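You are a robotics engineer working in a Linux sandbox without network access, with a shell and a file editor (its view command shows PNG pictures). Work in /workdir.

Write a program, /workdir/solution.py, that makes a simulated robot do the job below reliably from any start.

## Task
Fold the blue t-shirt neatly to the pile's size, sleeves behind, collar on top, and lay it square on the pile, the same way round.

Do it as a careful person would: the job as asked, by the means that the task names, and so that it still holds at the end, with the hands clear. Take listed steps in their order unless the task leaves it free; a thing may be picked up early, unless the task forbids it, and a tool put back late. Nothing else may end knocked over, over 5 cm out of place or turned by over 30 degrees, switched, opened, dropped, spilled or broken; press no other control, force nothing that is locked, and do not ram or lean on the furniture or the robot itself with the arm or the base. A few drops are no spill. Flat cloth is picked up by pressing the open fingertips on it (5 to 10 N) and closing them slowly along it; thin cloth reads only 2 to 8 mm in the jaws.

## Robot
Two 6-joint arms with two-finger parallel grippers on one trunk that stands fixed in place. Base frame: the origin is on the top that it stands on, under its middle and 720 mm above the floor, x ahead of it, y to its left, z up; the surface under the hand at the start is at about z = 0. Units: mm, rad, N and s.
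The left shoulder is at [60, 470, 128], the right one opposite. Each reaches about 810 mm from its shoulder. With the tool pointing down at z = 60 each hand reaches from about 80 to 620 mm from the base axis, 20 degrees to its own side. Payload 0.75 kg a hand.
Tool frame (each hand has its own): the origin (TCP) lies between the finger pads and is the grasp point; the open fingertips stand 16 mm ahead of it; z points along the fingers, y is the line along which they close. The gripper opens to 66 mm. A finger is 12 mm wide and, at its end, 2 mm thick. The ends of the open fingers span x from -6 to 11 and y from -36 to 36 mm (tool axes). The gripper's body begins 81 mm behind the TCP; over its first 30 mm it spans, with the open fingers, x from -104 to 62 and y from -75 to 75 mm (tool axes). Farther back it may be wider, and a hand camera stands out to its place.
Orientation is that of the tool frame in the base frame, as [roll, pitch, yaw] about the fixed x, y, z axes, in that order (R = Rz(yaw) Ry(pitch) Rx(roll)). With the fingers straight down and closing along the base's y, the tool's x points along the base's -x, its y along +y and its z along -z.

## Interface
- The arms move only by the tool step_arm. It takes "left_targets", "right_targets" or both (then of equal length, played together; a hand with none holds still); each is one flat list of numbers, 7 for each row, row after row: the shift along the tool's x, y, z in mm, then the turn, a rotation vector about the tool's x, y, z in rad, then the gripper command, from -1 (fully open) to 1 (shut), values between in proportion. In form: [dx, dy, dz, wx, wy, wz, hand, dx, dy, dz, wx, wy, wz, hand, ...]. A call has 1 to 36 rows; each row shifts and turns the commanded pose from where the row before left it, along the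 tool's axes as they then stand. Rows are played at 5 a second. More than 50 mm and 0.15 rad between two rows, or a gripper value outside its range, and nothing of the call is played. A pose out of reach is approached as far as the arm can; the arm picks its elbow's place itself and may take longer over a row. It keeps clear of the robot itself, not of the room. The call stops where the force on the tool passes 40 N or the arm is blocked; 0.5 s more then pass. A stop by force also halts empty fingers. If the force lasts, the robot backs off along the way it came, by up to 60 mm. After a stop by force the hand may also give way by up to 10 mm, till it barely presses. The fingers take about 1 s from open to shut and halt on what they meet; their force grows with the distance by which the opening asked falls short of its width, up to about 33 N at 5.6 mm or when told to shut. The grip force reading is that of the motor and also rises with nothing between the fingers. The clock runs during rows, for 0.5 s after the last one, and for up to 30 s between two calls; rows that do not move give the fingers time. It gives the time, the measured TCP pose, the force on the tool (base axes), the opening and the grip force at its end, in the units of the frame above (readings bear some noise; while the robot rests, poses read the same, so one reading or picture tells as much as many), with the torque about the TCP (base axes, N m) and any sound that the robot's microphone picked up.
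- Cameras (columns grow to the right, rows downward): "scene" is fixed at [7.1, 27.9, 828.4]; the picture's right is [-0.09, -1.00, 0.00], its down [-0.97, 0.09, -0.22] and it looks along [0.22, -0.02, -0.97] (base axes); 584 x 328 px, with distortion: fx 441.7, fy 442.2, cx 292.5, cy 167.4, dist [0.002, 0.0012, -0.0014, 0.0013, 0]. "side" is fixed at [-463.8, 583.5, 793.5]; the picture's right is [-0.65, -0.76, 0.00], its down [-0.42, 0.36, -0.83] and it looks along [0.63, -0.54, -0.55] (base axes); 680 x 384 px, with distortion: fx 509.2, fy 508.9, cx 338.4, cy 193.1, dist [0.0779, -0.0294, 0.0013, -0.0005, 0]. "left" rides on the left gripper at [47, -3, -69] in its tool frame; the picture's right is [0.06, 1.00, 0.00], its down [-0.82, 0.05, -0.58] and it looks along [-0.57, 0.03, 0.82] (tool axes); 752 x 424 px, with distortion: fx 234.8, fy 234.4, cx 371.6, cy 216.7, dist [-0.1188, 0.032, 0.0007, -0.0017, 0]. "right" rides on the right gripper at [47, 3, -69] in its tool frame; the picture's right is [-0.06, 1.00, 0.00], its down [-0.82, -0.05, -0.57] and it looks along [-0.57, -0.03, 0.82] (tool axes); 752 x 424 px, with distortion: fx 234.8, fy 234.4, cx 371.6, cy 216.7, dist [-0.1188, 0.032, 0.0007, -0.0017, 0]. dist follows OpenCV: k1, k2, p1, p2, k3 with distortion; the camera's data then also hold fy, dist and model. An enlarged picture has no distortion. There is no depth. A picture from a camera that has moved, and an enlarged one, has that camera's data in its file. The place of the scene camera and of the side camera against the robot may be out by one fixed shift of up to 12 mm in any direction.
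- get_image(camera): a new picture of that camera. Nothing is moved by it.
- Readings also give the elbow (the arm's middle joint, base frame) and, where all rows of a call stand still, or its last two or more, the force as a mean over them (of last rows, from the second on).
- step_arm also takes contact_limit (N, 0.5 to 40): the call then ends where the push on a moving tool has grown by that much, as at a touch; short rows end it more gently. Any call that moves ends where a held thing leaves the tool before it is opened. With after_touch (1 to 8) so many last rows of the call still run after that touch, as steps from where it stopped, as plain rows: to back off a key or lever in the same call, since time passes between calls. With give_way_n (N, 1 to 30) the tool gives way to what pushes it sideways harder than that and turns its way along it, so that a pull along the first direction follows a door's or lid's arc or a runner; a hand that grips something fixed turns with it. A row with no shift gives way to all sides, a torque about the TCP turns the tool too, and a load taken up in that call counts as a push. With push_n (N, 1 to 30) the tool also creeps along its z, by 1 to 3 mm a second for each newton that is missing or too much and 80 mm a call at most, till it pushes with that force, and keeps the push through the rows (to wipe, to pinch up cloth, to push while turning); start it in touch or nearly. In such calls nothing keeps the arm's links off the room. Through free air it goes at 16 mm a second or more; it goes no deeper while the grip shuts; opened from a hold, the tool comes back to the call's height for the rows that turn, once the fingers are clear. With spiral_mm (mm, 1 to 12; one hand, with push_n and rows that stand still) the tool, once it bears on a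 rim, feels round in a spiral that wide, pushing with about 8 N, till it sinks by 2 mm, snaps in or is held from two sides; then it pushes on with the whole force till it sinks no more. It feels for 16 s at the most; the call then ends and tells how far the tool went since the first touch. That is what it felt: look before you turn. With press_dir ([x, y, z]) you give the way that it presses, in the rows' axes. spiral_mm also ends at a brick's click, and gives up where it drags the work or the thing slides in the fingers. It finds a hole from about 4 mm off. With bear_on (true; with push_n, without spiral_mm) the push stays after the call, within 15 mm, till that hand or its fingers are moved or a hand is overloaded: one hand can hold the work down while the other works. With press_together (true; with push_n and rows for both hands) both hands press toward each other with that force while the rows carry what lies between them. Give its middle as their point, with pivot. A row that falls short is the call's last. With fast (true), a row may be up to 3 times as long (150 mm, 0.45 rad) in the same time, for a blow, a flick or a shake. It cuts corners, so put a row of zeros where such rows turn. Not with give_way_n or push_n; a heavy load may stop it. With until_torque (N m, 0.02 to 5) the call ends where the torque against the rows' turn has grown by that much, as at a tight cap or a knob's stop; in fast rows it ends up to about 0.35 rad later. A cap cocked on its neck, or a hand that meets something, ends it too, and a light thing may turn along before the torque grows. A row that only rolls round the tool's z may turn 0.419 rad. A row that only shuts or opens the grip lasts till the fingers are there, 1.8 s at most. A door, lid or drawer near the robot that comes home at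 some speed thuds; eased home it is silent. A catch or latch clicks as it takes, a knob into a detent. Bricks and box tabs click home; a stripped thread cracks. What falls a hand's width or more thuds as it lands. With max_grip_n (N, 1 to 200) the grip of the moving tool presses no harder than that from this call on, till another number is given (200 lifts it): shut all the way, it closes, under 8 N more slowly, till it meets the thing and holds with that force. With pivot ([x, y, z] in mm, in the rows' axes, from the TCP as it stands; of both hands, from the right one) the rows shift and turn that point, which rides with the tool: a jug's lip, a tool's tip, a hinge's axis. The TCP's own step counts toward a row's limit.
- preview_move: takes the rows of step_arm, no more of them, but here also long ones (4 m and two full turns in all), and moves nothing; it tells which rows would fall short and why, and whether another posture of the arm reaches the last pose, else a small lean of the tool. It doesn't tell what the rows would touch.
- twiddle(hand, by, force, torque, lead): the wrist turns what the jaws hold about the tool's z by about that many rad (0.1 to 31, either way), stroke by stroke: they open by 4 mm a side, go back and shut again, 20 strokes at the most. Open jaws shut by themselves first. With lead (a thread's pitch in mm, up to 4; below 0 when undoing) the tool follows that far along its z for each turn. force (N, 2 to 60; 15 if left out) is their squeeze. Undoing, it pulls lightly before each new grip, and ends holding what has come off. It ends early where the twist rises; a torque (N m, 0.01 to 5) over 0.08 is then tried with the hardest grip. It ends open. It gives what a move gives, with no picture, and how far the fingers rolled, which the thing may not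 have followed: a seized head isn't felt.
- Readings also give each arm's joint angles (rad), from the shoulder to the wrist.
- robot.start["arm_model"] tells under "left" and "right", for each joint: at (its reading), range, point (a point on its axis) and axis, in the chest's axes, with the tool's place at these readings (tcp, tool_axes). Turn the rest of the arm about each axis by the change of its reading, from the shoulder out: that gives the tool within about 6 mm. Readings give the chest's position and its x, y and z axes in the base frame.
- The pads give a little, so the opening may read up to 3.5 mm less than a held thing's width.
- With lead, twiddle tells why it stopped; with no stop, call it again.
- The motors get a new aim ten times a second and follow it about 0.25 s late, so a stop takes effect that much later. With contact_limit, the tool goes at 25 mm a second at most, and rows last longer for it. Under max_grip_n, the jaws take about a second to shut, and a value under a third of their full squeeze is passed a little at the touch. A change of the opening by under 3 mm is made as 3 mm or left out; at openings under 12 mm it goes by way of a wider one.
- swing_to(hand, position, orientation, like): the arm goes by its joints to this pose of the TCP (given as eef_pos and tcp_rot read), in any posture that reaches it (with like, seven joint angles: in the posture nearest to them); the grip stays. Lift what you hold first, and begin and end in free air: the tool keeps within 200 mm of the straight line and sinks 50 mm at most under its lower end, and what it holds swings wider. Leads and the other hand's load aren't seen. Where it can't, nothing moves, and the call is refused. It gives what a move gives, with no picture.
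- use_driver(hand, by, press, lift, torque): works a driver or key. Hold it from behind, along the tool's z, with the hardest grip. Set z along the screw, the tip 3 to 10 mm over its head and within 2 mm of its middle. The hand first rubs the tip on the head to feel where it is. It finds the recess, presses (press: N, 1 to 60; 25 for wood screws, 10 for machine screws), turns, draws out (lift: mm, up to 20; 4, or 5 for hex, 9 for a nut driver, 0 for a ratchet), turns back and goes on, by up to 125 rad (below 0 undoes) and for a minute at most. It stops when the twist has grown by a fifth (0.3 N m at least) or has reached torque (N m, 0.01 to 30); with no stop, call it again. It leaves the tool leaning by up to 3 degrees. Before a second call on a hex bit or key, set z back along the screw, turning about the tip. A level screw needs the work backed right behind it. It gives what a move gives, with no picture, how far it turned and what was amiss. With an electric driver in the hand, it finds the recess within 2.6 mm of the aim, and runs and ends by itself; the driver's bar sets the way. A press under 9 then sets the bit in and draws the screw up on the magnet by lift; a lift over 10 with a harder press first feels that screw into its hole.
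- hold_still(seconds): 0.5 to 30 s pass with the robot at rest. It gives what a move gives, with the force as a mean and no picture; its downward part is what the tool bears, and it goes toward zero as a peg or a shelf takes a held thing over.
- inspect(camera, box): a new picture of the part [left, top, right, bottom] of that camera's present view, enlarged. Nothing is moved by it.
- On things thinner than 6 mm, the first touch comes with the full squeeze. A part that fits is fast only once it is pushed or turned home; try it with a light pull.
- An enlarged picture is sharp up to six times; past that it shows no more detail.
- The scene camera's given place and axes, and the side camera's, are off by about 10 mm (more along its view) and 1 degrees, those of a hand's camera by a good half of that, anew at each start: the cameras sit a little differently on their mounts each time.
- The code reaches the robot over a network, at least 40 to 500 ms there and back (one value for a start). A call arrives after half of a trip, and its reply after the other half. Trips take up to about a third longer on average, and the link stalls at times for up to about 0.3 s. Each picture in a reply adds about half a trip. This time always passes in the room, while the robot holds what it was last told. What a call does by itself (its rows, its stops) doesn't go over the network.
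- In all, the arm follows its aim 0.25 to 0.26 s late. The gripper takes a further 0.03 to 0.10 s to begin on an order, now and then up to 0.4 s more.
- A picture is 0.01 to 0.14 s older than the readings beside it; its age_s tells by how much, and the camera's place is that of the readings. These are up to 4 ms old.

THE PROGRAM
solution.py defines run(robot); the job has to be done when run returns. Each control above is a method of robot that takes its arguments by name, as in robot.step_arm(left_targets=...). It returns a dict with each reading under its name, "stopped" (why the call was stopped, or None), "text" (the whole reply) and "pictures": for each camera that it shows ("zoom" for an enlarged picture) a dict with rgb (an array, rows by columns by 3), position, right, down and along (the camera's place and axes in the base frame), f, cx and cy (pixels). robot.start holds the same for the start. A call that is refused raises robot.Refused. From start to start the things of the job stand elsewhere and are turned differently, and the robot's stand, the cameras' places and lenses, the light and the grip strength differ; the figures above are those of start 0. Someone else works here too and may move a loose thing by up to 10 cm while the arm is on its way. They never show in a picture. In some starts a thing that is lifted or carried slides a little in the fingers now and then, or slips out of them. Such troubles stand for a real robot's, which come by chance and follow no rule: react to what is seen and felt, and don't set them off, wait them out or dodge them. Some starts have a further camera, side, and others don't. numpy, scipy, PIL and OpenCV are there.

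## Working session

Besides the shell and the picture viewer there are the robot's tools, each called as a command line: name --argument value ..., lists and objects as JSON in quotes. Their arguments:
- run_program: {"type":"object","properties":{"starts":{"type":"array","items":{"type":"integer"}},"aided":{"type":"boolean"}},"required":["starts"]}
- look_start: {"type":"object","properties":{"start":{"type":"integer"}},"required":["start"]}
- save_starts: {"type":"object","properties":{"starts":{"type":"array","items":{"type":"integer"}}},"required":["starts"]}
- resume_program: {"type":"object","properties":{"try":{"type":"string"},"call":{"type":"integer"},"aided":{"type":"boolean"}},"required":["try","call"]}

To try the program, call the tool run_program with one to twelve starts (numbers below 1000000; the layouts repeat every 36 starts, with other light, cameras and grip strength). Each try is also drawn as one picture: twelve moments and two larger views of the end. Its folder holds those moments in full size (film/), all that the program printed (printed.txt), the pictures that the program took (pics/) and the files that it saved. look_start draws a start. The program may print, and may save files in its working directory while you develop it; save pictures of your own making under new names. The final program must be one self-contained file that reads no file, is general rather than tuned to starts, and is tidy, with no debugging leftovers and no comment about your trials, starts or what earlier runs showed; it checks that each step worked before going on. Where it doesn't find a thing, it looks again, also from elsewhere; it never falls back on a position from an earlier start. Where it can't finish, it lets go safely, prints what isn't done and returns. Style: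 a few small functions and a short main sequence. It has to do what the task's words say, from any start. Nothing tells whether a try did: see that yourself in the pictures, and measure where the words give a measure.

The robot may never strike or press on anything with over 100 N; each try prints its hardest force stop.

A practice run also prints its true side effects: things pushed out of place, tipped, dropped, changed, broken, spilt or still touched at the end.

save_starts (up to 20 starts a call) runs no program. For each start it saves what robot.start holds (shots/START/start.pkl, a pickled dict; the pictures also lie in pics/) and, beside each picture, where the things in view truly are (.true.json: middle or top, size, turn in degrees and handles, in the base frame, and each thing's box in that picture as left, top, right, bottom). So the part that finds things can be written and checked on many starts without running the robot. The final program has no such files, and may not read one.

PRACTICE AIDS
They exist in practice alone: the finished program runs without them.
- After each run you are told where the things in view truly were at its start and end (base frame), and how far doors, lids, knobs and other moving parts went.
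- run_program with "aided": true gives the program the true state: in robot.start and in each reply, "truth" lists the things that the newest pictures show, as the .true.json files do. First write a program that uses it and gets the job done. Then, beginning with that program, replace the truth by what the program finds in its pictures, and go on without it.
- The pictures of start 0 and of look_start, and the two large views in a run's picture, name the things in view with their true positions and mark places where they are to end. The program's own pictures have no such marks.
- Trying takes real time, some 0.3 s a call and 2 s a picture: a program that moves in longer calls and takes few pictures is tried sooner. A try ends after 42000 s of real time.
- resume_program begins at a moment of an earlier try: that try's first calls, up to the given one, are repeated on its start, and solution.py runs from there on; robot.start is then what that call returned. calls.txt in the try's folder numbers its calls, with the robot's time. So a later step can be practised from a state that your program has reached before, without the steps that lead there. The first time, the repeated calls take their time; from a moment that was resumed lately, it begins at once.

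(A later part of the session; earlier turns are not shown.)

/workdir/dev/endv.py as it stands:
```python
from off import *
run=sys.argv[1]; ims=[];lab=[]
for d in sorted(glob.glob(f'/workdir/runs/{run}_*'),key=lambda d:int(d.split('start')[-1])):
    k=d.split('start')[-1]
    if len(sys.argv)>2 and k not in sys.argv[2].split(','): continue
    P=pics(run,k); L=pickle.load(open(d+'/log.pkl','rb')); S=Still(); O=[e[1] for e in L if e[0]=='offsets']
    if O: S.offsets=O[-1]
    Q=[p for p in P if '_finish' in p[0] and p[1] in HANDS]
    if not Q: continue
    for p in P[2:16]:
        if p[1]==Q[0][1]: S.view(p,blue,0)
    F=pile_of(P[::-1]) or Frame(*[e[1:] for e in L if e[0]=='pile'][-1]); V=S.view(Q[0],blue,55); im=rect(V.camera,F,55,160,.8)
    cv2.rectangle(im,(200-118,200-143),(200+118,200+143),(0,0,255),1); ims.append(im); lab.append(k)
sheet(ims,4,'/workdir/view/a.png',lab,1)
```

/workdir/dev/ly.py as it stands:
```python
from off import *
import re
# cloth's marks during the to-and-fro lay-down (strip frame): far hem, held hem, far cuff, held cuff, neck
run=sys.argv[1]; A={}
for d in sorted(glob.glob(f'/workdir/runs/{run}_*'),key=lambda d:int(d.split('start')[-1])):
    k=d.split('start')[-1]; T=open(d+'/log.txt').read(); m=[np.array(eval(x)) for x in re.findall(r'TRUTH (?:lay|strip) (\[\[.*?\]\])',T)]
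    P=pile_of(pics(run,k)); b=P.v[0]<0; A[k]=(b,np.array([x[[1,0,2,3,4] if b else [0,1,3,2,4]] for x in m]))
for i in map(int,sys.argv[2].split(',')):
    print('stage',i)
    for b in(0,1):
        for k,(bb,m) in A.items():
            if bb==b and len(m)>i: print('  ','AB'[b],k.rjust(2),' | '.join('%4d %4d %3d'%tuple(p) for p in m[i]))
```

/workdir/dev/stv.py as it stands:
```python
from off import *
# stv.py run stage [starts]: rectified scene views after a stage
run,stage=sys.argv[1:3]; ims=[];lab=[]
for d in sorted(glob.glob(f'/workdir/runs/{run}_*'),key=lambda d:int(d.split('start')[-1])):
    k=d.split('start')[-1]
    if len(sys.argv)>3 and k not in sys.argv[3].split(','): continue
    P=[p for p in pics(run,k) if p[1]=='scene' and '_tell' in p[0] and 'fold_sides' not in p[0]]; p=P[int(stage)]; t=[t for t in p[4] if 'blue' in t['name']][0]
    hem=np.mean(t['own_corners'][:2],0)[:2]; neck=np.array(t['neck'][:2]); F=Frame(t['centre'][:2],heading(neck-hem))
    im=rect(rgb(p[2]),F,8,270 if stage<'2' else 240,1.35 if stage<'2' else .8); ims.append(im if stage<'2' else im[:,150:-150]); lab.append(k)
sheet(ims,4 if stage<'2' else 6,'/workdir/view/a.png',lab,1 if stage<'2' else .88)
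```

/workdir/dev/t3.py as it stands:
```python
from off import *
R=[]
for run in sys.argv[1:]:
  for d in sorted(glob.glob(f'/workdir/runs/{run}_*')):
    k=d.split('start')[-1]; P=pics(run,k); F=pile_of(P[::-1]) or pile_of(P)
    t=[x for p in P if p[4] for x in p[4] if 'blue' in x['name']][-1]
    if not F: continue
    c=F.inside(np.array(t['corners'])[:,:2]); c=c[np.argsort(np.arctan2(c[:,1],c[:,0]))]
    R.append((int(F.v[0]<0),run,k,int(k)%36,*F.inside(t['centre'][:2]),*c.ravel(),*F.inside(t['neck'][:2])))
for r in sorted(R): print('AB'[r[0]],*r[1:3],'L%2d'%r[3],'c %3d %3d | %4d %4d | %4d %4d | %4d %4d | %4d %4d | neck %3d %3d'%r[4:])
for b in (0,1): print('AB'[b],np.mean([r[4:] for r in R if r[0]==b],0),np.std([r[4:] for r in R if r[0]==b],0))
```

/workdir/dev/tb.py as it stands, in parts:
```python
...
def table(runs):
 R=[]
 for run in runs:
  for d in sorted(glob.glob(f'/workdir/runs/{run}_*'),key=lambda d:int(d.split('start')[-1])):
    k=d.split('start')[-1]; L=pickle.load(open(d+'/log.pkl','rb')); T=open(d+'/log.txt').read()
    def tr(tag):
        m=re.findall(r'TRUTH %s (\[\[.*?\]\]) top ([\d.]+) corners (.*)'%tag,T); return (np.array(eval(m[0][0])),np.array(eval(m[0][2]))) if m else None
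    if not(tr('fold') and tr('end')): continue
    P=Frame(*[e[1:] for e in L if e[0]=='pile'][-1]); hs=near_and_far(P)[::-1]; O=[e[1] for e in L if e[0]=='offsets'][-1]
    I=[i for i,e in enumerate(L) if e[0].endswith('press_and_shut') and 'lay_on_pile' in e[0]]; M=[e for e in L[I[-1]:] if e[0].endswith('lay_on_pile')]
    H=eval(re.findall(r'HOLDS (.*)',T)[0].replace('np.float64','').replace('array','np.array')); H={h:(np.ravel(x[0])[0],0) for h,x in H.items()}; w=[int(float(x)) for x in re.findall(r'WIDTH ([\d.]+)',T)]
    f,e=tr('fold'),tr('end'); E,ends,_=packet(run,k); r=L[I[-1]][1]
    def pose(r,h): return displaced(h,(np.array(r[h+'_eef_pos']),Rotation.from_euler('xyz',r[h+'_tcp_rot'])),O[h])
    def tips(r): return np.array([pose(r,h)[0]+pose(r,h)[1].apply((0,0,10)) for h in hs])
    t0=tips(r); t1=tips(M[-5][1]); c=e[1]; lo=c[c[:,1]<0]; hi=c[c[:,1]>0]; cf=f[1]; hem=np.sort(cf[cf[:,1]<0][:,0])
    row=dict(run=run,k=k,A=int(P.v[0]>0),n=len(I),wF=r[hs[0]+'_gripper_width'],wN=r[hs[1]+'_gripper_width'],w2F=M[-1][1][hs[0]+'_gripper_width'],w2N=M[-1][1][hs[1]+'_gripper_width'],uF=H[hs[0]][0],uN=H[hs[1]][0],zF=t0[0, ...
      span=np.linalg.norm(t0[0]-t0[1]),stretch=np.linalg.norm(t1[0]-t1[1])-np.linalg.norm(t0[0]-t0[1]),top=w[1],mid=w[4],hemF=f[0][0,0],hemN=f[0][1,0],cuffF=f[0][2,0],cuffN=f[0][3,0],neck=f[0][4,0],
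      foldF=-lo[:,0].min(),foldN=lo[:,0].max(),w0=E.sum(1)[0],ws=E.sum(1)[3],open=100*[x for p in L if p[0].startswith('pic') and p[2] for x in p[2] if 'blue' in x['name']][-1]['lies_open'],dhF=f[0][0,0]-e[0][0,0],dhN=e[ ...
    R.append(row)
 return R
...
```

run_program --starts '[316,318,293,315,317,308,321,306,319,292,294,309]' --aided true

```text
start 316: the program ran to its end; ended at 208 s after 143 calls; force stops 0; side effects: none; picture: runs/040_start316/film.png
truly, at the start (base frame, mm): blue t-shirt middle [178.0, -77.0, 25.0], its own corners (two of the hem, then the upper outer ends) [[213.0, -97.0, 2.0], [180.0, -42.0, 39.0], [172.0, 32.0, 18.0], [212.0, -189.0, 1.0]], the middle of its top edge [68.0, -6.0, 5.0], 22% lying open; folded t-shirt middle [273.0, 261.0, 31.0], turned 65.0 degrees; folded t-shirt middle [264.0, 257.0, 10.0], turned 63.0 degrees
truly, at the end (base frame, mm): blue t-shirt middle [283.0, 259.0, 56.0], its own corners (two of the hem, then the upper outer ends) [[210.0, 263.0, 45.0], [234.0, 302.0, 47.0], [221.0, 294.0, 43.0], [228.0, 309.0, 56.0]], the middle of its top edge [175.0, 312.0, 43.0], 30% lying open; folded t-shirt middle [273.0, 261.0, 31.0], turned 65.0 degrees; folded t-shirt middle [264.0, 257.0, 10.0], turned 63.0 degrees

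start 318: the program ran to its end; ended at 212 s after 144 calls; force stops 0; side effects: none; picture: runs/040_start318/film.png
truly, at the start (base frame, mm): blue t-shirt middle [230.0, -38.0, 25.0], its own corners (two of the hem, then the upper outer ends) [[263.0, -61.0, 2.0], [236.0, -4.0, 39.0], [237.0, 72.0, 18.0], [253.0, -152.0, 1.0]], the middle of its top edge [129.0, 45.0, 5.0], 23% lying open; folded t-shirt middle [220.0, 252.0, 31.0], turned 63.0 degrees; folded t-shirt middle [211.0, 248.0, 10.0], turned 61.0 degrees
truly, at the end (base frame, mm): blue t-shirt middle [229.0, 251.0, 57.0], its own corners (two of the hem, then the upper outer ends) [[135.0, 220.0, 49.0], [194.0, 301.0, 49.0], [171.0, 292.0, 48.0], [171.0, 280.0, 52.0]], the middle of its top edge [113.0, 294.0, 43.0], 31% lying open; folded t-shirt middle [220.0, 252.0, 31.0], turned 63.0 degrees; folded t-shirt middle [211.0, 248.0, 10.0], turned 61.0 degrees

start 293: the program ran to its end; ended at 222 s after 145 calls; force stops 0; side effects: none; picture: runs/040_start293/film.png
truly, at the start (base frame, mm): blue t-shirt middle [161.0, -160.0, 25.0], its own corners (two of the hem, then the upper outer ends) [[201.0, -168.0, 2.0], [153.0, -126.0, 39.0], [122.0, -58.0, 18.0], [229.0, -255.0, 1.0]], the middle of its top edge [34.0, -127.0, 5.0], 23% lying open; folded t-shirt middle [140.0, 219.0, 31.0], turned 62.0 degrees; folded t-shirt middle [132.0, 216.0, 10.0], turned 59.0 degrees
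truly, at the end (base frame, mm): blue t-shirt middle [153.0, 209.0, 57.0], its own corners (two of the hem, then the upper outer ends) [[54.0, 198.0, 49.0], [115.0, 258.0, 54.0], [89.0, 246.0, 44.0], [133.0, 265.0, 74.0]], the middle of its top edge [35.0, 252.0, 43.0], 30% lying open; folded t-shirt middle [140.0, 219.0, 31.0], turned 62.0 degrees; folded t-shirt middle [132.0, 216.0, 10.0], turned 59.0 degrees

start 315: the program ran to its end; ended at 210 s after 150 calls; force stops 0; side effects: none; picture: runs/040_start315/film.png
truly, at the start (base frame, mm): blue t-shirt middle [226.0, -88.0, 25.0], its own corners (two of the hem, then the upper outer ends) [[255.0, -116.0, 2.0], [237.0, -55.0, 38.0], [248.0, 19.0, 18.0], [231.0, -205.0, 1.0]], the middle of its top edge [137.0, 9.0, 5.0], 23% lying open; folded t-shirt middle [260.0, 229.0, 31.0], turned 103.0 degrees; folded t-shirt middle [250.0, 216.0, 10.0], turned 100.0 degrees
truly, at the end (base frame, mm): blue t-shirt middle [276.0, 225.0, 52.0], its own corners (two of the hem, then the upper outer ends) [[251.0, 95.0, 9.0], [217.0, 238.0, 57.0], [199.0, 214.0, 44.0], [214.0, 178.0, 43.0]], the middle of its top edge [148.0, 205.0, 43.0], 34% lying open; folded t-shirt middle [250.0, 216.0, 10.0], turned 100.0 degrees

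start 317: the program ran to its end; ended at 240 s after 147 calls; force stops 0; side effects: none; picture: runs/040_start317/film.png
truly, at the start (base frame, mm): blue t-shirt middle [203.0, -7.0, 25.0], its own corners (two of the hem, then the upper outer ends) [[240.0, -23.0, 2.0], [202.0, 28.0, 39.0], [186.0, 101.0, 18.0], [249.0, -114.0, 1.0]], the middle of its top edge [86.0, 52.0, 5.0], 23% lying open; folded t-shirt middle [243.0, 286.0, 31.0], turned 114.0 degrees; folded t-shirt middle [235.0, 279.0, 10.0], turned 112.0 degrees
truly, at the end (base frame, mm): blue t-shirt middle [247.0, 287.0, 58.0], its own corners (two of the hem, then the upper outer ends) [[204.0, 235.0, 46.0], [189.0, 290.0, 57.0], [171.0, 296.0, 43.0], [181.0, 270.0, 53.0]], the middle of its top edge [135.0, 239.0, 39.0], 29% lying open; folded t-shirt middle [243.0, 286.0, 31.0], turned 114.0 degrees; folded t-shirt middle [235.0, 279.0, 10.0], turned 112.0 degrees

start 308: the program ran to its end; ended at 283 s after 147 calls; force stops 0; side effects: none; picture: runs/040_start308/film.png
truly, at the start (base frame, mm): blue t-shirt middle [230.0, -15.0, 25.0], its own corners (two of the hem, then the upper outer ends) [[266.0, -33.0, 2.0], [231.0, 20.0, 39.0], [221.0, 94.0, 18.0], [269.0, -125.0, 1.0]], the middle of its top edge [117.0, 52.0, 5.0], 23% lying open; folded t-shirt middle [230.0, 285.0, 31.0], turned 103.0 degrees; folded t-shirt middle [220.0, 273.0, 10.0], turned 101.0 degrees
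truly, at the end (base frame, mm): blue t-shirt middle [243.0, 294.0, 57.0], its own corners (two of the hem, then the upper outer ends) [[191.0, 250.0, 55.0], [168.0, 319.0, 57.0], [173.0, 288.0, 56.0], [165.0, 270.0, 47.0]], the middle of its top edge [118.0, 278.0, 43.0], 31% lying open; folded t-shirt middle [230.0, 285.0, 31.0], turned 103.0 degrees; folded t-shirt middle [220.0, 273.0, 10.0], turned 101.0 degrees

start 321: the program ran to its end; ended at 234 s after 144 calls; force stops 0; side effects: none; picture: runs/040_start321/film.png
truly, at the start (base frame, mm): blue t-shirt middle [159.0, -124.0, 25.0], its own corners (two of the hem, then the upper outer ends) [[199.0, -128.0, 2.0], [148.0, -91.0, 38.0], [113.0, -26.0, 16.0], [234.0, -213.0, 1.0]], the middle of its top edge [30.0, -100.0, 5.0], 22% lying open
truly, at the end (base frame, mm): blue t-shirt middle [93.0, 211.0, 58.0], its own corners (two of the hem, then the upper outer ends) [[15.0, 206.0, 46.0], [52.0, 270.0, 55.0], [37.0, 233.0, 53.0], [50.0, 273.0, 63.0]], the middle of its top edge [-15.0, 270.0, 43.0], 29% lying open; folded t-shirt middle [81.0, 218.0, 31.0], turned 62.0 degrees; folded t-shirt middle [72.0, 215.0, 10.0], turned 59.0 degrees

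start 306: the program ran to its end; ended at 220 s after 148 calls; force stops 0; side effects: none; picture: runs/040_start306/film.png
truly, at the start (base frame, mm): blue t-shirt middle [160.0, -99.0, 25.0], its own corners (two of the hem, then the upper outer ends) [[193.0, -123.0, 2.0], [167.0, -65.0, 39.0], [168.0, 10.0, 18.0], [181.0, -214.0, 1.0]], the middle of its top edge [60.0, -15.0, 5.0], 23% lying open; folded t-shirt middle [213.0, 203.0, 31.0], turned 118.0 degrees; folded t-shirt middle [207.0, 199.0, 10.0], turned 115.0 degrees
truly, at the end (base frame, mm): blue t-shirt middle [220.0, 208.0, 56.0], its own corners (two of the hem, then the upper outer ends) [[205.0, 123.0, 61.0], [153.0, 223.0, 51.0], [146.0, 156.0, 46.0], [153.0, 180.0, 52.0]], the middle of its top edge [110.0, 150.0, 43.0], 31% lying open; folded t-shirt middle [213.0, 203.0, 31.0], turned 118.0 degrees; folded t-shirt middle [207.0, 199.0, 10.0], turned 115.0 degrees

start 319: the program ran to its end; ended at 255 s after 143 calls; force stops 0; side effects: none; picture: runs/040_start319/film.png
truly, at the start (base frame, mm): blue t-shirt middle [188.0, -22.0, 25.0], its own corners (two of the hem, then the upper outer ends) [[226.0, -35.0, 2.0], [184.0, 12.0, 38.0], [162.0, 84.0, 18.0], [242.0, -126.0, 1.0]], the middle of its top edge [66.0, 28.0, 5.0], 23% lying open; folded t-shirt middle [154.0, 226.0, 31.0], turned 94.0 degrees; folded t-shirt middle [142.0, 220.0, 10.0], turned 91.0 degrees
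truly, at the end (base frame, mm): blue t-shirt middle [163.0, 234.0, 57.0], its own corners (two of the hem, then the upper outer ends) [[95.0, 167.0, 53.0], [96.0, 262.0, 55.0], [101.0, 225.0, 43.0], [86.0, 226.0, 58.0]], the middle of its top edge [42.0, 241.0, 43.0], 29% lying open; folded t-shirt middle [154.0, 226.0, 31.0], turned 94.0 degrees; folded t-shirt middle [142.0, 220.0, 10.0], turned 91.0 degrees

start 292: the program ran to its end; ended at 193 s after 143 calls; force stops 0; side effects: none; picture: runs/040_start292/film.png
truly, at the start (base frame, mm): blue t-shirt middle [202.0, -61.0, 25.0], its own corners (two of the hem, then the upper outer ends) [[240.0, -75.0, 2.0], [199.0, -27.0, 39.0], [178.0, 46.0, 18.0], [255.0, -166.0, 1.0]], the middle of its top edge [82.0, -9.0, 5.0], 22% lying open; folded t-shirt middle [163.0, 210.0, 31.0], turned 91.0 degrees; folded t-shirt middle [153.0, 206.0, 10.0], turned 88.0 degrees
truly, at the end (base frame, mm): blue t-shirt middle [173.0, 216.0, 57.0], its own corners (two of the hem, then the upper outer ends) [[103.0, 167.0, 47.0], [114.0, 262.0, 56.0], [118.0, 206.0, 46.0], [121.0, 237.0, 62.0]], the middle of its top edge [50.0, 228.0, 42.0], 30% lying open; folded t-shirt middle [163.0, 210.0, 31.0], turned 91.0 degrees; folded t-shirt middle [153.0, 206.0, 10.0], turned 88.0 degrees

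start 294: the program ran to its end; ended at 253 s after 143 calls; force stops 0; side effects: none; picture: runs/040_start294/film.png
truly, at the start (base frame, mm): blue t-shirt middle [249.0, 71.0, 25.0], its own corners (two of the hem, then the upper outer ends) [[211.0, 84.0, 2.0], [254.0, 37.0, 38.0], [274.0, -36.0, 18.0], [193.0, 174.0, 1.0]], the middle of its top edge [371.0, 23.0, 5.0], 23% lying open; folded t-shirt middle [192.0, -247.0, 31.0], turned -81.0 degrees; folded t-shirt middle [203.0, -236.0, 10.0], turned -84.0 degrees
truly, at the end (base frame, mm): blue t-shirt middle [176.0, -235.0, 59.0], its own corners (two of the hem, then the upper outer ends) [[268.0, -168.0, 47.0], [240.0, -278.0, 55.0], [249.0, -205.0, 60.0], [229.0, -256.0, 47.0]], the middle of its top edge [275.0, -175.0, 47.0], 26% lying open; folded t-shirt middle [192.0, -247.0, 31.0], turned -81.0 degrees; folded t-shirt middle [203.0, -236.0, 10.0], turned -84.0 degrees

start 309: the program ran to its end; ended at 205 s after 143 calls; force stops 0; side effects: none; picture: runs/040_start309/film.png
truly, at the start (base frame, mm): blue t-shirt middle [230.0, 61.0, 25.0], its own corners (two of the hem, then the upper outer ends) [[199.0, 87.0, 2.0], [221.0, 27.0, 39.0], [215.0, -47.0, 18.0], [216.0, 177.0, 1.0]], the middle of its top edge [325.0, -30.0, 5.0], 23% lying open; folded t-shirt middle [244.0, -243.0, 31.0], turned -115.0 degrees; folded t-shirt middle [253.0, -239.0, 10.0], turned -118.0 degrees
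truly, at the end (base frame, mm): blue t-shirt middle [233.0, -235.0, 57.0], its own corners (two of the hem, then the upper outer ends) [[312.0, -250.0, 49.0], [269.0, -310.0, 52.0], [295.0, -245.0, 70.0], [295.0, -248.0, 55.0]], the middle of its top edge [338.0, -286.0, 43.0], 29% lying open; folded t-shirt middle [244.0, -243.0, 31.0], turned -115.0 degrees; folded t-shirt middle [253.0, -239.0, 10.0], turned -118.0 degrees
```

```bash
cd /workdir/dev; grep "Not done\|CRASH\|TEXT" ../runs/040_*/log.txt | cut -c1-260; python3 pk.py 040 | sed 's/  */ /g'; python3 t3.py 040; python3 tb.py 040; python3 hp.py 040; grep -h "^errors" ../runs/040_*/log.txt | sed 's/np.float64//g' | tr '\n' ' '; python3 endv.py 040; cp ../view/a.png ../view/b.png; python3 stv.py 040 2
```

```text
../runs/040_start308/log.txt:Not done: the shirt does not lie within 25 mm of the pile's size and edges
../runs/040_start315/log.txt:Not done: the shirt does not lie within 25 mm of the pile's size and edges
040 292 B strip [176, 179, 186] widths [185 185 190 193 191 187] extent [ 95 103] 198 ends [110 114] 224
040 293 B strip [184, 184, 175] widths [183 187 192 201 203 200] extent [109 94] 203 ends [116 108] 224
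040 294 A strip [160, 126, 146] widths [143 169 188 193 197 199] extent [107 92] 199 ends [108 114] 222
040 306 B strip [159, 183, 175] widths [186 185 194 203 207 206] extent [105 103] 208 ends [108 117] 225
040 308 B strip [176, 170, 193] widths [182 190 207 219 212 190] extent [101 119] 220 ends [133 96] 229
040 309 A strip [180, 183, 192] widths [168 184 189 191 189 188] extent [103 88] 191 ends [109 105] 214
040 315 B strip [188, 200, 194] widths [198 202 211 216 209 208] extent [115 105] 220 ends [121 111] 232
040 316 B strip [176, 175, 177] widths [180 185 198 213 214 201] extent [101 113] 214 ends [118 100] 218
040 317 B strip [174, 176, 193] widths [181 178 191 207 209 206] extent [106 108] 214 ends [114 107] 221
040 318 B strip [192, 211, 193] widths [186 202 209 212 212 210] extent [110 113] 223 ends [109 118] 227
040 319 B strip [179, 180, 181] widths [179 185 190 204 195 186] extent [ 95 109] 204 ends [114 107] 221
040 321 B strip [185, 183, 189] widths [182 180 187 198 199 197] extent [104 96] 200 ends [112 110] 222
A 040 294 L 6 c -14 -13 |  -66 -114 |   64 -105 |   46  107 | -121   84 | neck -58  93
A 040 309 L21 c  -2 -13 |  -94 -101 |   87 -111 |   92   89 |  -89  104 | neck   0 103
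B 040 292 L 4 c   5 -10 |  -94  -97 |   82 -118 |  101  104 |  -74  110 | neck  19 112
B 040 293 L 5 c  -2 -16 |  -96 -112 |   87 -113 |   95   93 |  -75  108 | neck -20 108
B 040 306 L18 c   1  -8 |  -88 -109 |   92 -102 |   78  109 | -109   79 | neck   1 115
B 040 308 L20 c   5 -14 |  -79 -106 |   90 -108 |   96   97 | -105   83 | neck  18 110
B 040 315 L27 c  -7 -14 | -102 -124 |   93 -112 |   95   98 | -122   75 | neck   1 114
B 040 316 L28 c   2  -9 |  -82 -105 |   88  -99 |   85  105 | -106   81 | neck   4 110
B 040 317 L29 c   0  -4 | -105  -83 |   70 -101 |   75  116 | -102   99 | neck   0 117
B 040 318 L30 c   3  -8 |  -66 -119 |  107  -94 |   77  121 | -117   73 | neck -11 114
B 040 319 L31 c   7  -9 |  -87 -100 |   87 -111 |  112   82 |  -84   95 | neck  22 110
B 040 321 L33 c   0 -13 |  -94  -97 |   89 -116 |   77   99 |  -99   94 | neck   0 109
A [  -8.5  -13.6  -80.4 -108.1   75.8 -108.5   69.6   98.3 -105.5   94.5  -29.4   98.3] [ 5.9  0.3 13.6  6.9 11.5  3.1 23.2  8.7 15.8 10.4 28.7  5.1]
B [   1.4  -11.   -89.7 -105.6   89.1 -107.9   89.5  102.9  -99.8   90.1    4.   112.4] [ 4.3  3.6 11.2 11.2  8.7  7.5 11.8 10.7 15.7 12.5 12.9  3. ]
  run     k     A     n    wF    wN   w2F   w2N    uF    uN    zF    zN  span stret   top   mid  hemF  hemN cuffF cuffN  neck foldF foldN    w0    ws  open   dhF   dhN dneck  ztop
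   40   294     1     1   5.8   5.8   5.5   5.2   -44    43    18    10    84    11   160   126   -28    48   -55    72    -3    67    64   143   193    26    38   -10   -55    87
   40   309     1     1   7.2   6.8   6.1   6.1   -46    44    13    13    87     3   180   183   -17    53   -34    78     7    94    87   168   191    28     5    -3    -8    79
   40   317     0     2   6.4   6.1   5.5   5.8   -44    43    12    12    84     6   174   176   -36    54     4    47    17   106    71   181   207    28    -5   -28   -16    80
   40   319     0     1   6.0   5.6   5.2   5.6   -45    45    13    12    86     6   179   180   -37    38   -61    39    -3    87    87   179   204    28    18     2    26    79
   40   321     0     1   6.1   6.5   5.4   5.8   -46    43    12    11    86     3   185   183   -53    38   -55    49    -9    94    89   182   198    28   -11    -6    10    81
   40   292     0     1   6.9   5.5   6.4   5.3   -44    44    14     9    86     7   176   179   -41    46   -62    40     1    95    83   185   193    30     1     7    19    80
   40   293     0     1   7.2   6.3   6.3   6.3   -47    44    14    10    88     3   184   184   -40    15   -52    45   -20    96    87   183   201    30    19     8     0    80
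   40   316     0     1   6.4   6.4   5.5   5.9   -43    43    11     9    83    11   176   175   -25    31   -46    57     7    82    89   180   213    30     0   -10    -2    77
   40   306     0     2   5.8   5.8   5.6   5.4   -53    47    14    12    97     4   159   183   -57    21   -79    22     7    89    93   186   203    31    10    25    -5    81
   40   308     0     1   6.5   6.6   5.8   6.3   -43    44    11     8    84    13   176   170   -23    64   -44    45    12    79    91   182   219    31     2   -17     6    80
   40   318     0     1   5.4   5.1   5.1   4.8   -43    45     9    14    85     8   192   211   -58    49   -43    36     7    66   108   186   212    31     9   -17   -18    78
   40   315     0     2   4.3   6.2   4.1   5.7   -57    47    12     9   100     8   188   200   -49    30   -50    29     8   103    93   198   216    34    80   -12    -6    76
  k   | corner | other | tips u v z | yaw cross tilt reach w | zfar zheld Ueff vheld land
A 294   169   431  -121   439    97   395     9     0     0    15   424    38    58   240    91   438   -53
A 309   154   432  -142   403    98   394     7     0     0    14   456    40    44   242    99   431   -22
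B 308   142   407  -146   412    99   399     5    19     0    14   587    36    42   212    85   416   -59
B 316   147   414  -120   406   100   398     6    33     0    15   596    29    45   217    86   421   -33
B 292   140   429  -150   418    99   397     6     0     1    14   542    37    50   227    88   428   -66
B 317   137   419  -147   407   100   399     8    28     1    14   591    35    44   223    89   422   -64
B 321   143   429  -149   420   100   396     7     0     1    14   560    37    50   229    89   432   -42
B 293   139   426  -138   413   100   398     6     4     1    13   566    36    53   233    90   429   -48
B 306   145   429  -138   454   100   397     7     9     1    14   570    35    44   226    91   420   -59
B 319   144   422  -148   423    99   396     8     0     1    13   543    36    41   229    94   428   -44
B 315   156   425  -130   409    99   398     5    21     0    13   582    34    36   231    97   427   -21
B 318   144   423  -136   411    99   396    10     0     0    13   546    41    42   241    99   421   -35
errors {'right': (-7.0), 'left': (-15.0)} errors {'right': (-20.0), 'left': (-20.0)} errors {'right': (-18.0), 'left': (-20.0)} errors {'right': (1.0), 'left': (-13.0)} errors {'right': (-6.0), 'left': (-1.0)} errors {'right': (3.0), 'left': (-5.0)} errors {'right': (12.0), 'left': (14.0)} errors {'right': (-12.0), 'left': (12.0)} errors {'right': (-20.0), 'left': (5.0)} errors {'right': (20.0), 'left': (9.0)} errors {'right': (3.0), 'left': (11.0)} errors {'right': (4.0), 'left': (4.0)} 
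```

View /workdir/view/b.png

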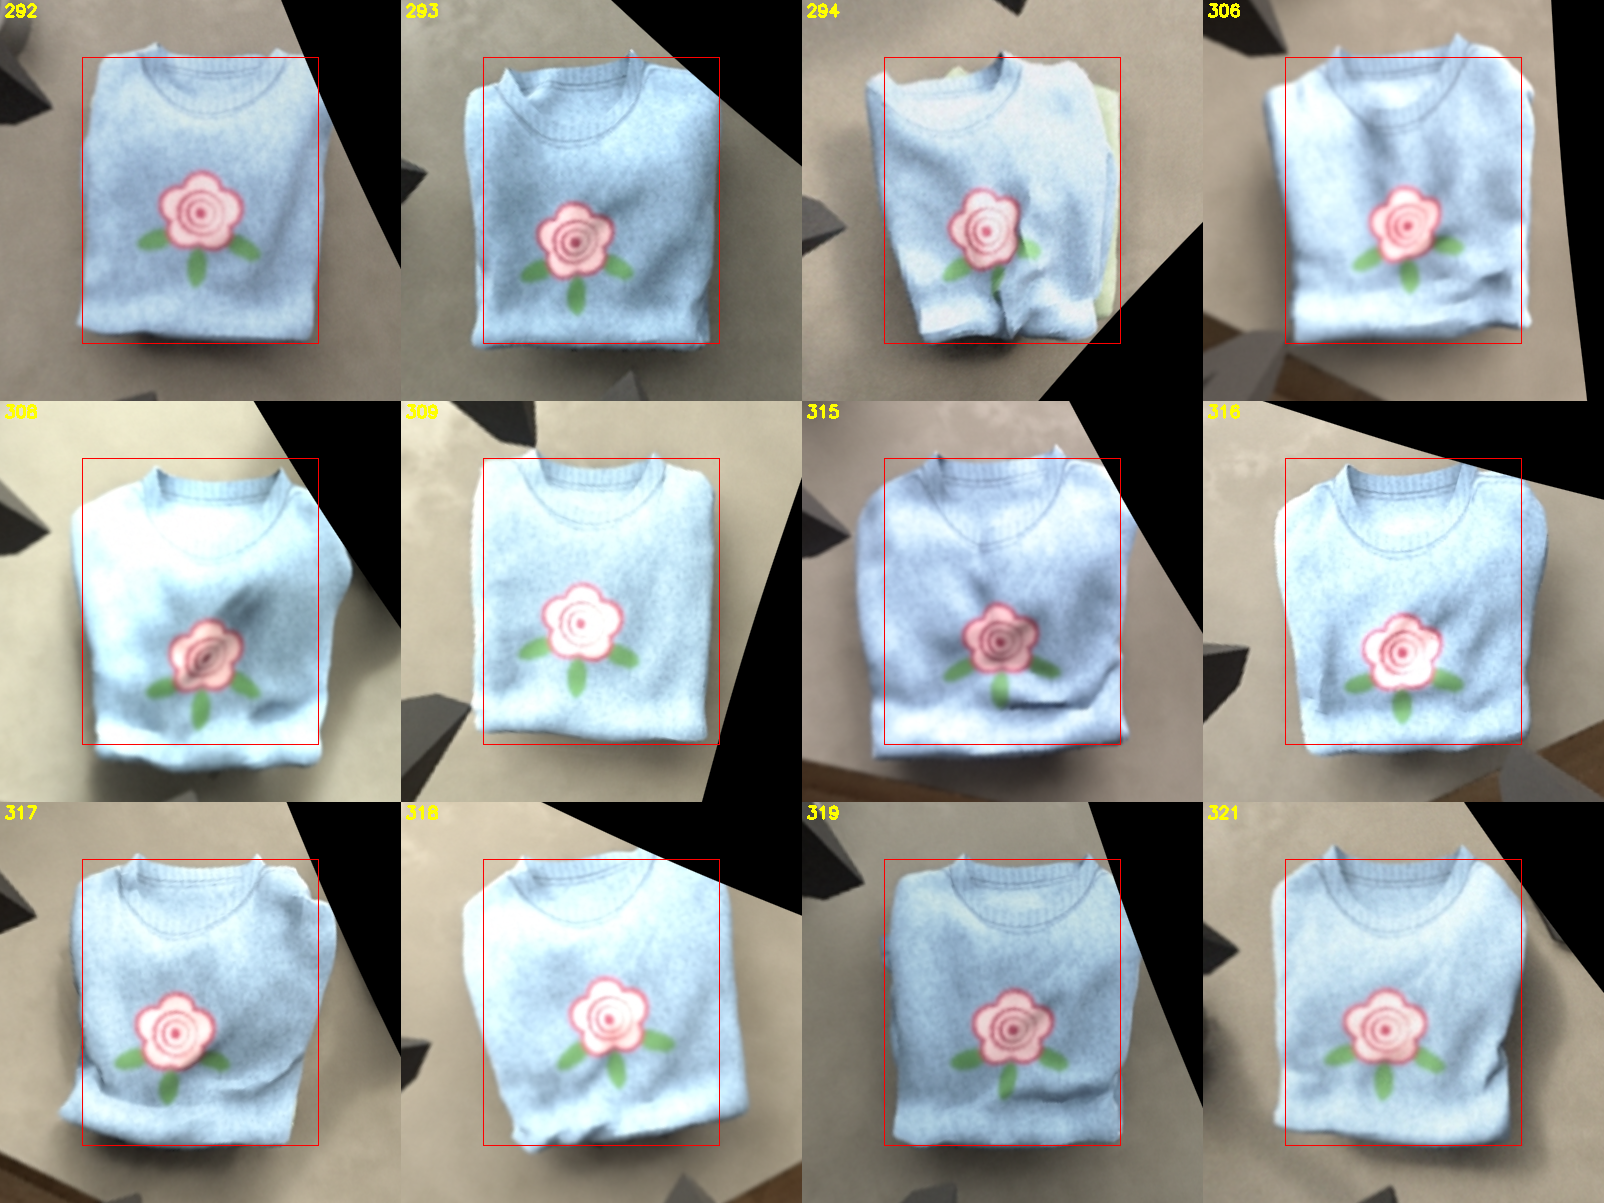

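View /workdir/view/a.png

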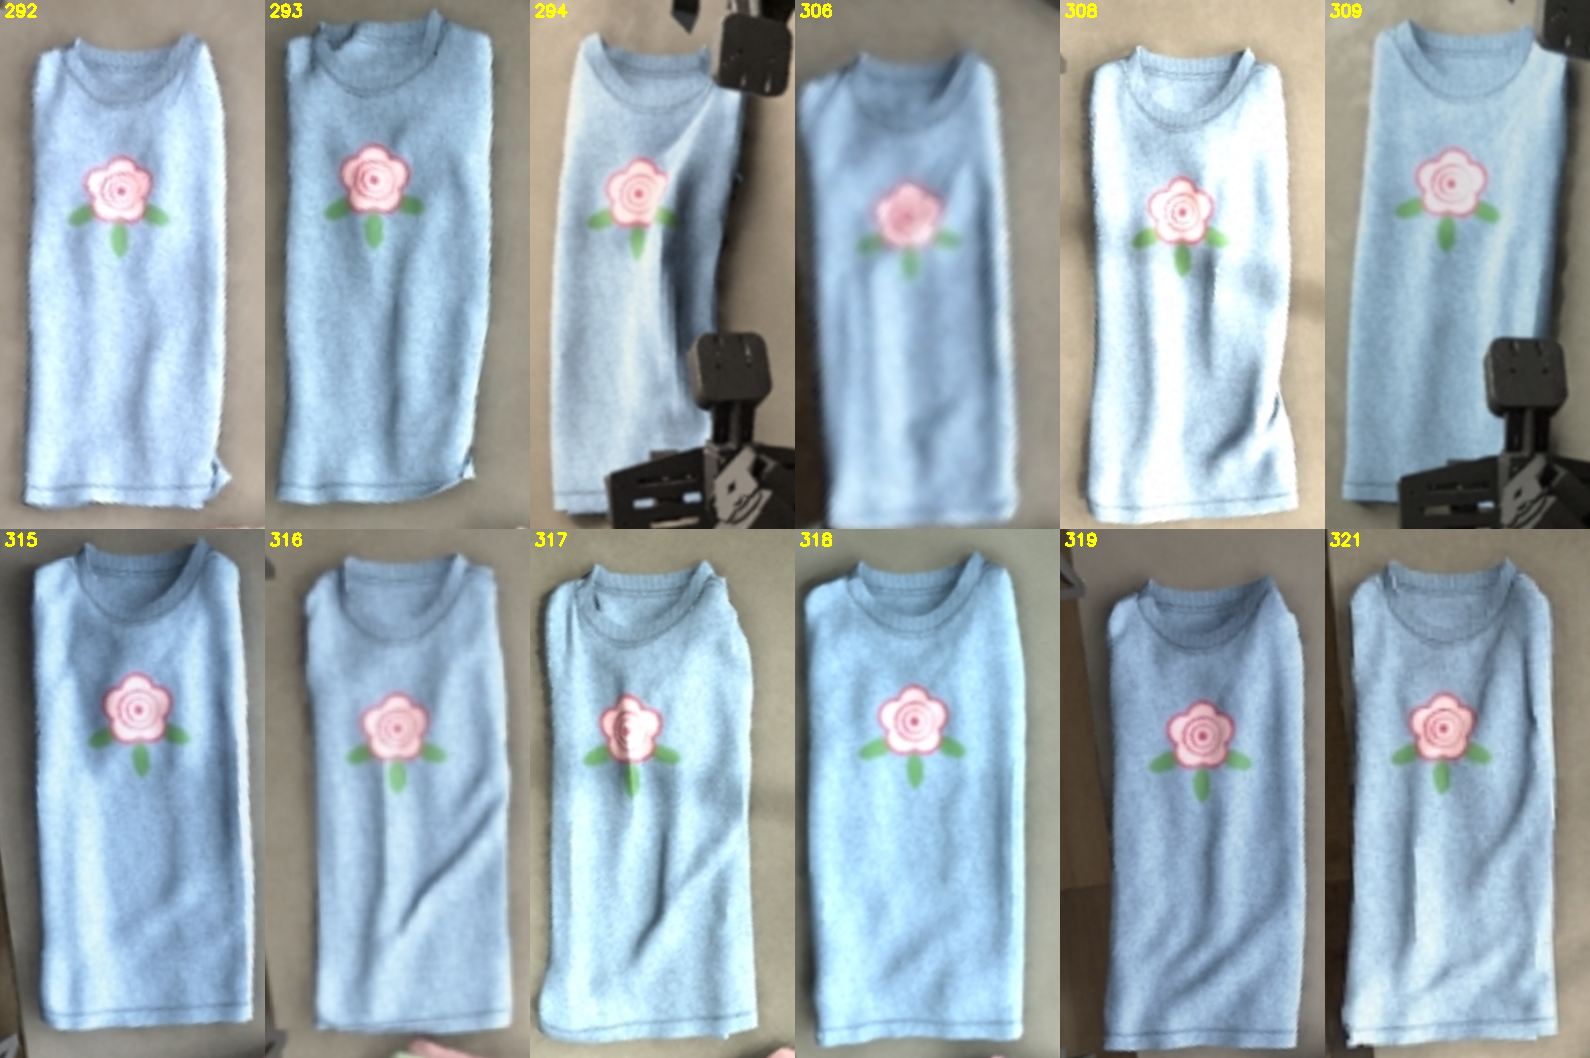

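```bash
cd /workdir/dev; python3 ly.py 040 0,1,2,3,5 | cut -c1-110; cat lv.py; python3 lv.py 040:294 036:222 040:318 040:315
```

```text
stage 0
   A 294  135  446 124 |  156  433 306 |  100  123  31 |  159   94 199 |  138   24 264
   A 309  152  433 112 |  144  436 308 |  127  111  21 |  151   93 214 |  134    9 262
   B 292  139  410 120 |  153  423 293 |  111  100  34 |  154   89 221 |  133   -1 272
   B 293  127  403 129 |  154  424 305 |   93   93  49 |  166   87 218 |  122   -7 285
   B 306  123  419 127 |  158  418 315 |   80  126  28 |  146   82 239 |  126    6 253
   B 308  112  419 125 |  143  417 302 |  117  114  35 |  158   85 234 |  135    1 270
   B 315  148  420 119 |  151  410 313 |  122  115  25 |  160   91 224 |  125    8 265
   B 316  100  412 112 |  144  418 289 |   60  108  45 |  161   80 222 |  121    0 274
   B 317   94  418 119 |  153  414 305 |   50  104  52 |  149   97 230 |  126    6 271
   B 318  125  400 119 |  150  414 311 |  104   92  24 |  144   81 231 |  132   -3 266
   B 319  146  413 122 |  163  427 303 |  123  103  28 |  171   80 222 |  136    7 269
   B 321  135  417 122 |  168  428 302 |   79   97  37 |  157   79 214 |  123    2 279
stage 1
   A 294   11  446  58 |   51  438 240 |   44  129   1 |   54   94 142 |   32   28 210
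   A 309   19  424  44 |   36  431 242 |   86  106   1 |   50   88 158 |   29    5 209
   B 292    2  409  50 |   39  428 227 |   56   83   1 |   52   91 162 |   26    0 212
   B 293   32  398  53 |   43  429 233 |   26   89   1 |   54   86 154 |   13   -6 225
   B 306   24  413  44 |   46  420 226 |   79  108   3 |   42   76 176 |   22    1 192
   B 308    8  409  42 |   28  416 212 |   54   97   1 |   53   77 173 |   26   -4 211
   B 315   10  413  36 |   32  427 231 |   71   98   2 |   52   83 161 |   24    4 205
   B 316   17  414  45 |   31  421 217 |   50  115   1 |   55   78 154 |   22    0 207
   B 317   12  415  44 |   39  422 223 |   -9  101   1 |   49   95 166 |   29    5 206
   B 318   13  405  42 |   43  421 241 |   72   83   2 |   46   80 168 |   29   -3 204
   B 319    3  406  41 |   55  428 229 |   70   80   2 |   63   79 159 |   29    4 209
   B 321   49  413  50 |   54  432 229 |   71   88   1 |   55   83 154 |   32    1 218
stage 2
   A 294  -53  446   2 |  -76  439 123 |   46  127   2 |  -85   93  26 | -115   33  98
   A 309  -22  430   2 |  -92  428 130 |   80  106   5 |  -83   85  39 | -105    2  92
   B 292  -66  411   2 |  -94  431 126 |   50   88   6 |  -77   94  53 | -112    4 102
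   B 293  -48  402   2 |  -90  430 122 |   25   89   2 |  -77   86  45 | -129   -6 117
   B 306  -59  418   2 |  -85  422 120 |   70  111   5 |  -87   78  65 | -116    6  80
   B 308  -59  416   2 | -101  418 111 |   47   97   2 |  -79   79  62 | -112   -4 100
   B 315  -21  420   2 |  -94  428 128 |   65   99   5 |  -75   86  49 | -109    5  92
   B 316  -33  420   2 | -100  421 110 |   42  114   2 |  -76   78  48 | -107   -1 100
   B 317  -64  419   2 |  -92  421 120 |   -9  103   1 |  -86   96  57 | -112    2  97
   B 318  -35  412   2 |  -90  425 134 |   67   86   4 |  -85   84  55 | -105   -2  89
   B 319  -44  416   2 |  -76  430 125 |   63   87   6 |  -68   82  47 | -108    5  96
   B 321  -42  420   2 |  -77  434 126 |   63   92   4 |  -78   88  39 |  -99    3 103
stage 3
   A 294  -53  448   2 |   24  431  29 |   47  127   2 |  -89   98  17 |  -35   29  22
   A 309  -22  429   2 |   18  431  37 |   80  105   5 |  -30   86  11 |   -7    5  14
   B 292  -65  412   2 |    7  429  28 |   50   88   6 |  -59   92   9 |  -29    0  27
   B 293  -48  404   2 |   16  433  32 |   25   88   2 |  -73   90  13 |  -27   -4  19
   B 306  -52  422   2 |   26  423  25 |   72  110   2 |  -39   78  12 |  -31    7  12
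   B 308  -59  416   2 |   19  422  18 |   47   97   2 |  -49   77  12 |  -27   -3  27
   B 315  -18  423   2 |   41  427  38 |   64  101   4 |  -16   94   9 |  -19    5  28
   B 316  -29  422   2 |   18  426  22 |   42  115   2 |  -67   82  11 |  -31    2  21
   B 317  -58  423   2 |   38  422  23 |   -9  103   1 |  -63   90  21 |  -46    7  14
   B 318  -34  413   2 |   43  425  40 |   69   88   2 |  -10   90   5 |   -1   -4  32
   B 319  -38  420   2 |   46  434  34 |   62   89   5 |  -44   90  12 |  -18    6  29
   B 321  -41  420   2 |   38  435  29 |   63   93   4 |  -50   84  12 |   -7    1  27
stage 5
   A 294  -41  445   2 |   35  434   3 |   67  133   1 |  -59   93  17 |   -5   26   2
   A 309  -20  427   2 |   51  429   2 |   85  103   1 |  -26   86  10 |   17    4   2
   B 292  -60  410   2 |   26  425   2 |   62   92   1 |  -40   88   7 |    4    3   2
   B 293  -32  404   2 |   23  427   2 |   35   86   1 |  -62   88  13 |    3   -4   2
   B 306  -30  423   2 |   48  422   2 |   77  117   1 |  -23   81  14 |   -7   12   2
   B 308  -59  416   2 |   28  421   3 |   54  101   1 |  -34   73  11 |    0    1   2
   B 315  -11  425   1 |   68  424   2 |   69  104   2 |  -10   93   9 |   11    8   2
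   B 316  -20  426   2 |   37  425   2 |   48  118   1 |  -57   85  12 |   -8    5   2
   B 317  -44  428   2 |   46  426   2 |   -6  109   1 |  -50   96  23 |  -23   17   2
   B 318  -30  411   2 |   76  421   2 |   73   92   1 |   -6   89   5 |   26    0   2
   B 319  -20  423   2 |   55  432   2 |   69   89   1 |  -32   86  15 |    8   10   2
   B 321  -30  423   2 |   61  433   2 |   64   93   2 |  -39   84  17 |   19    4   2
from off import *
import re
# lv.py RUN:START ...: scene pictures of the to-and-fro lay-down, stages 0..3
I=[];lab=[]
for a in sys.argv[1:]:
    run,k=a.split(':'); P=[p for p in pics(run,k) if 'fold_sides' in p[0] and p[1]=='scene']; T=open(f'/workdir/runs/{run}_start{k}/log.txt').read()
    o=np.array(re.findall(r'STRIP at \[(.*?)\]',T)[0].split(),float); B=pile_of(pics(run,k)[::-1]).v[0]<0; F=Frame(o,1.47 if B else 2.1,1 if B else -1); G=Frame(F.at((40,215)),F.angle,F.flip)
    for p in P[:4]: I.append(rect(rgb(p[2]),G,3,300,1.5)[::-1].copy()); lab.append(a)
sheet(I,4,'../view/a.png',lab)
```

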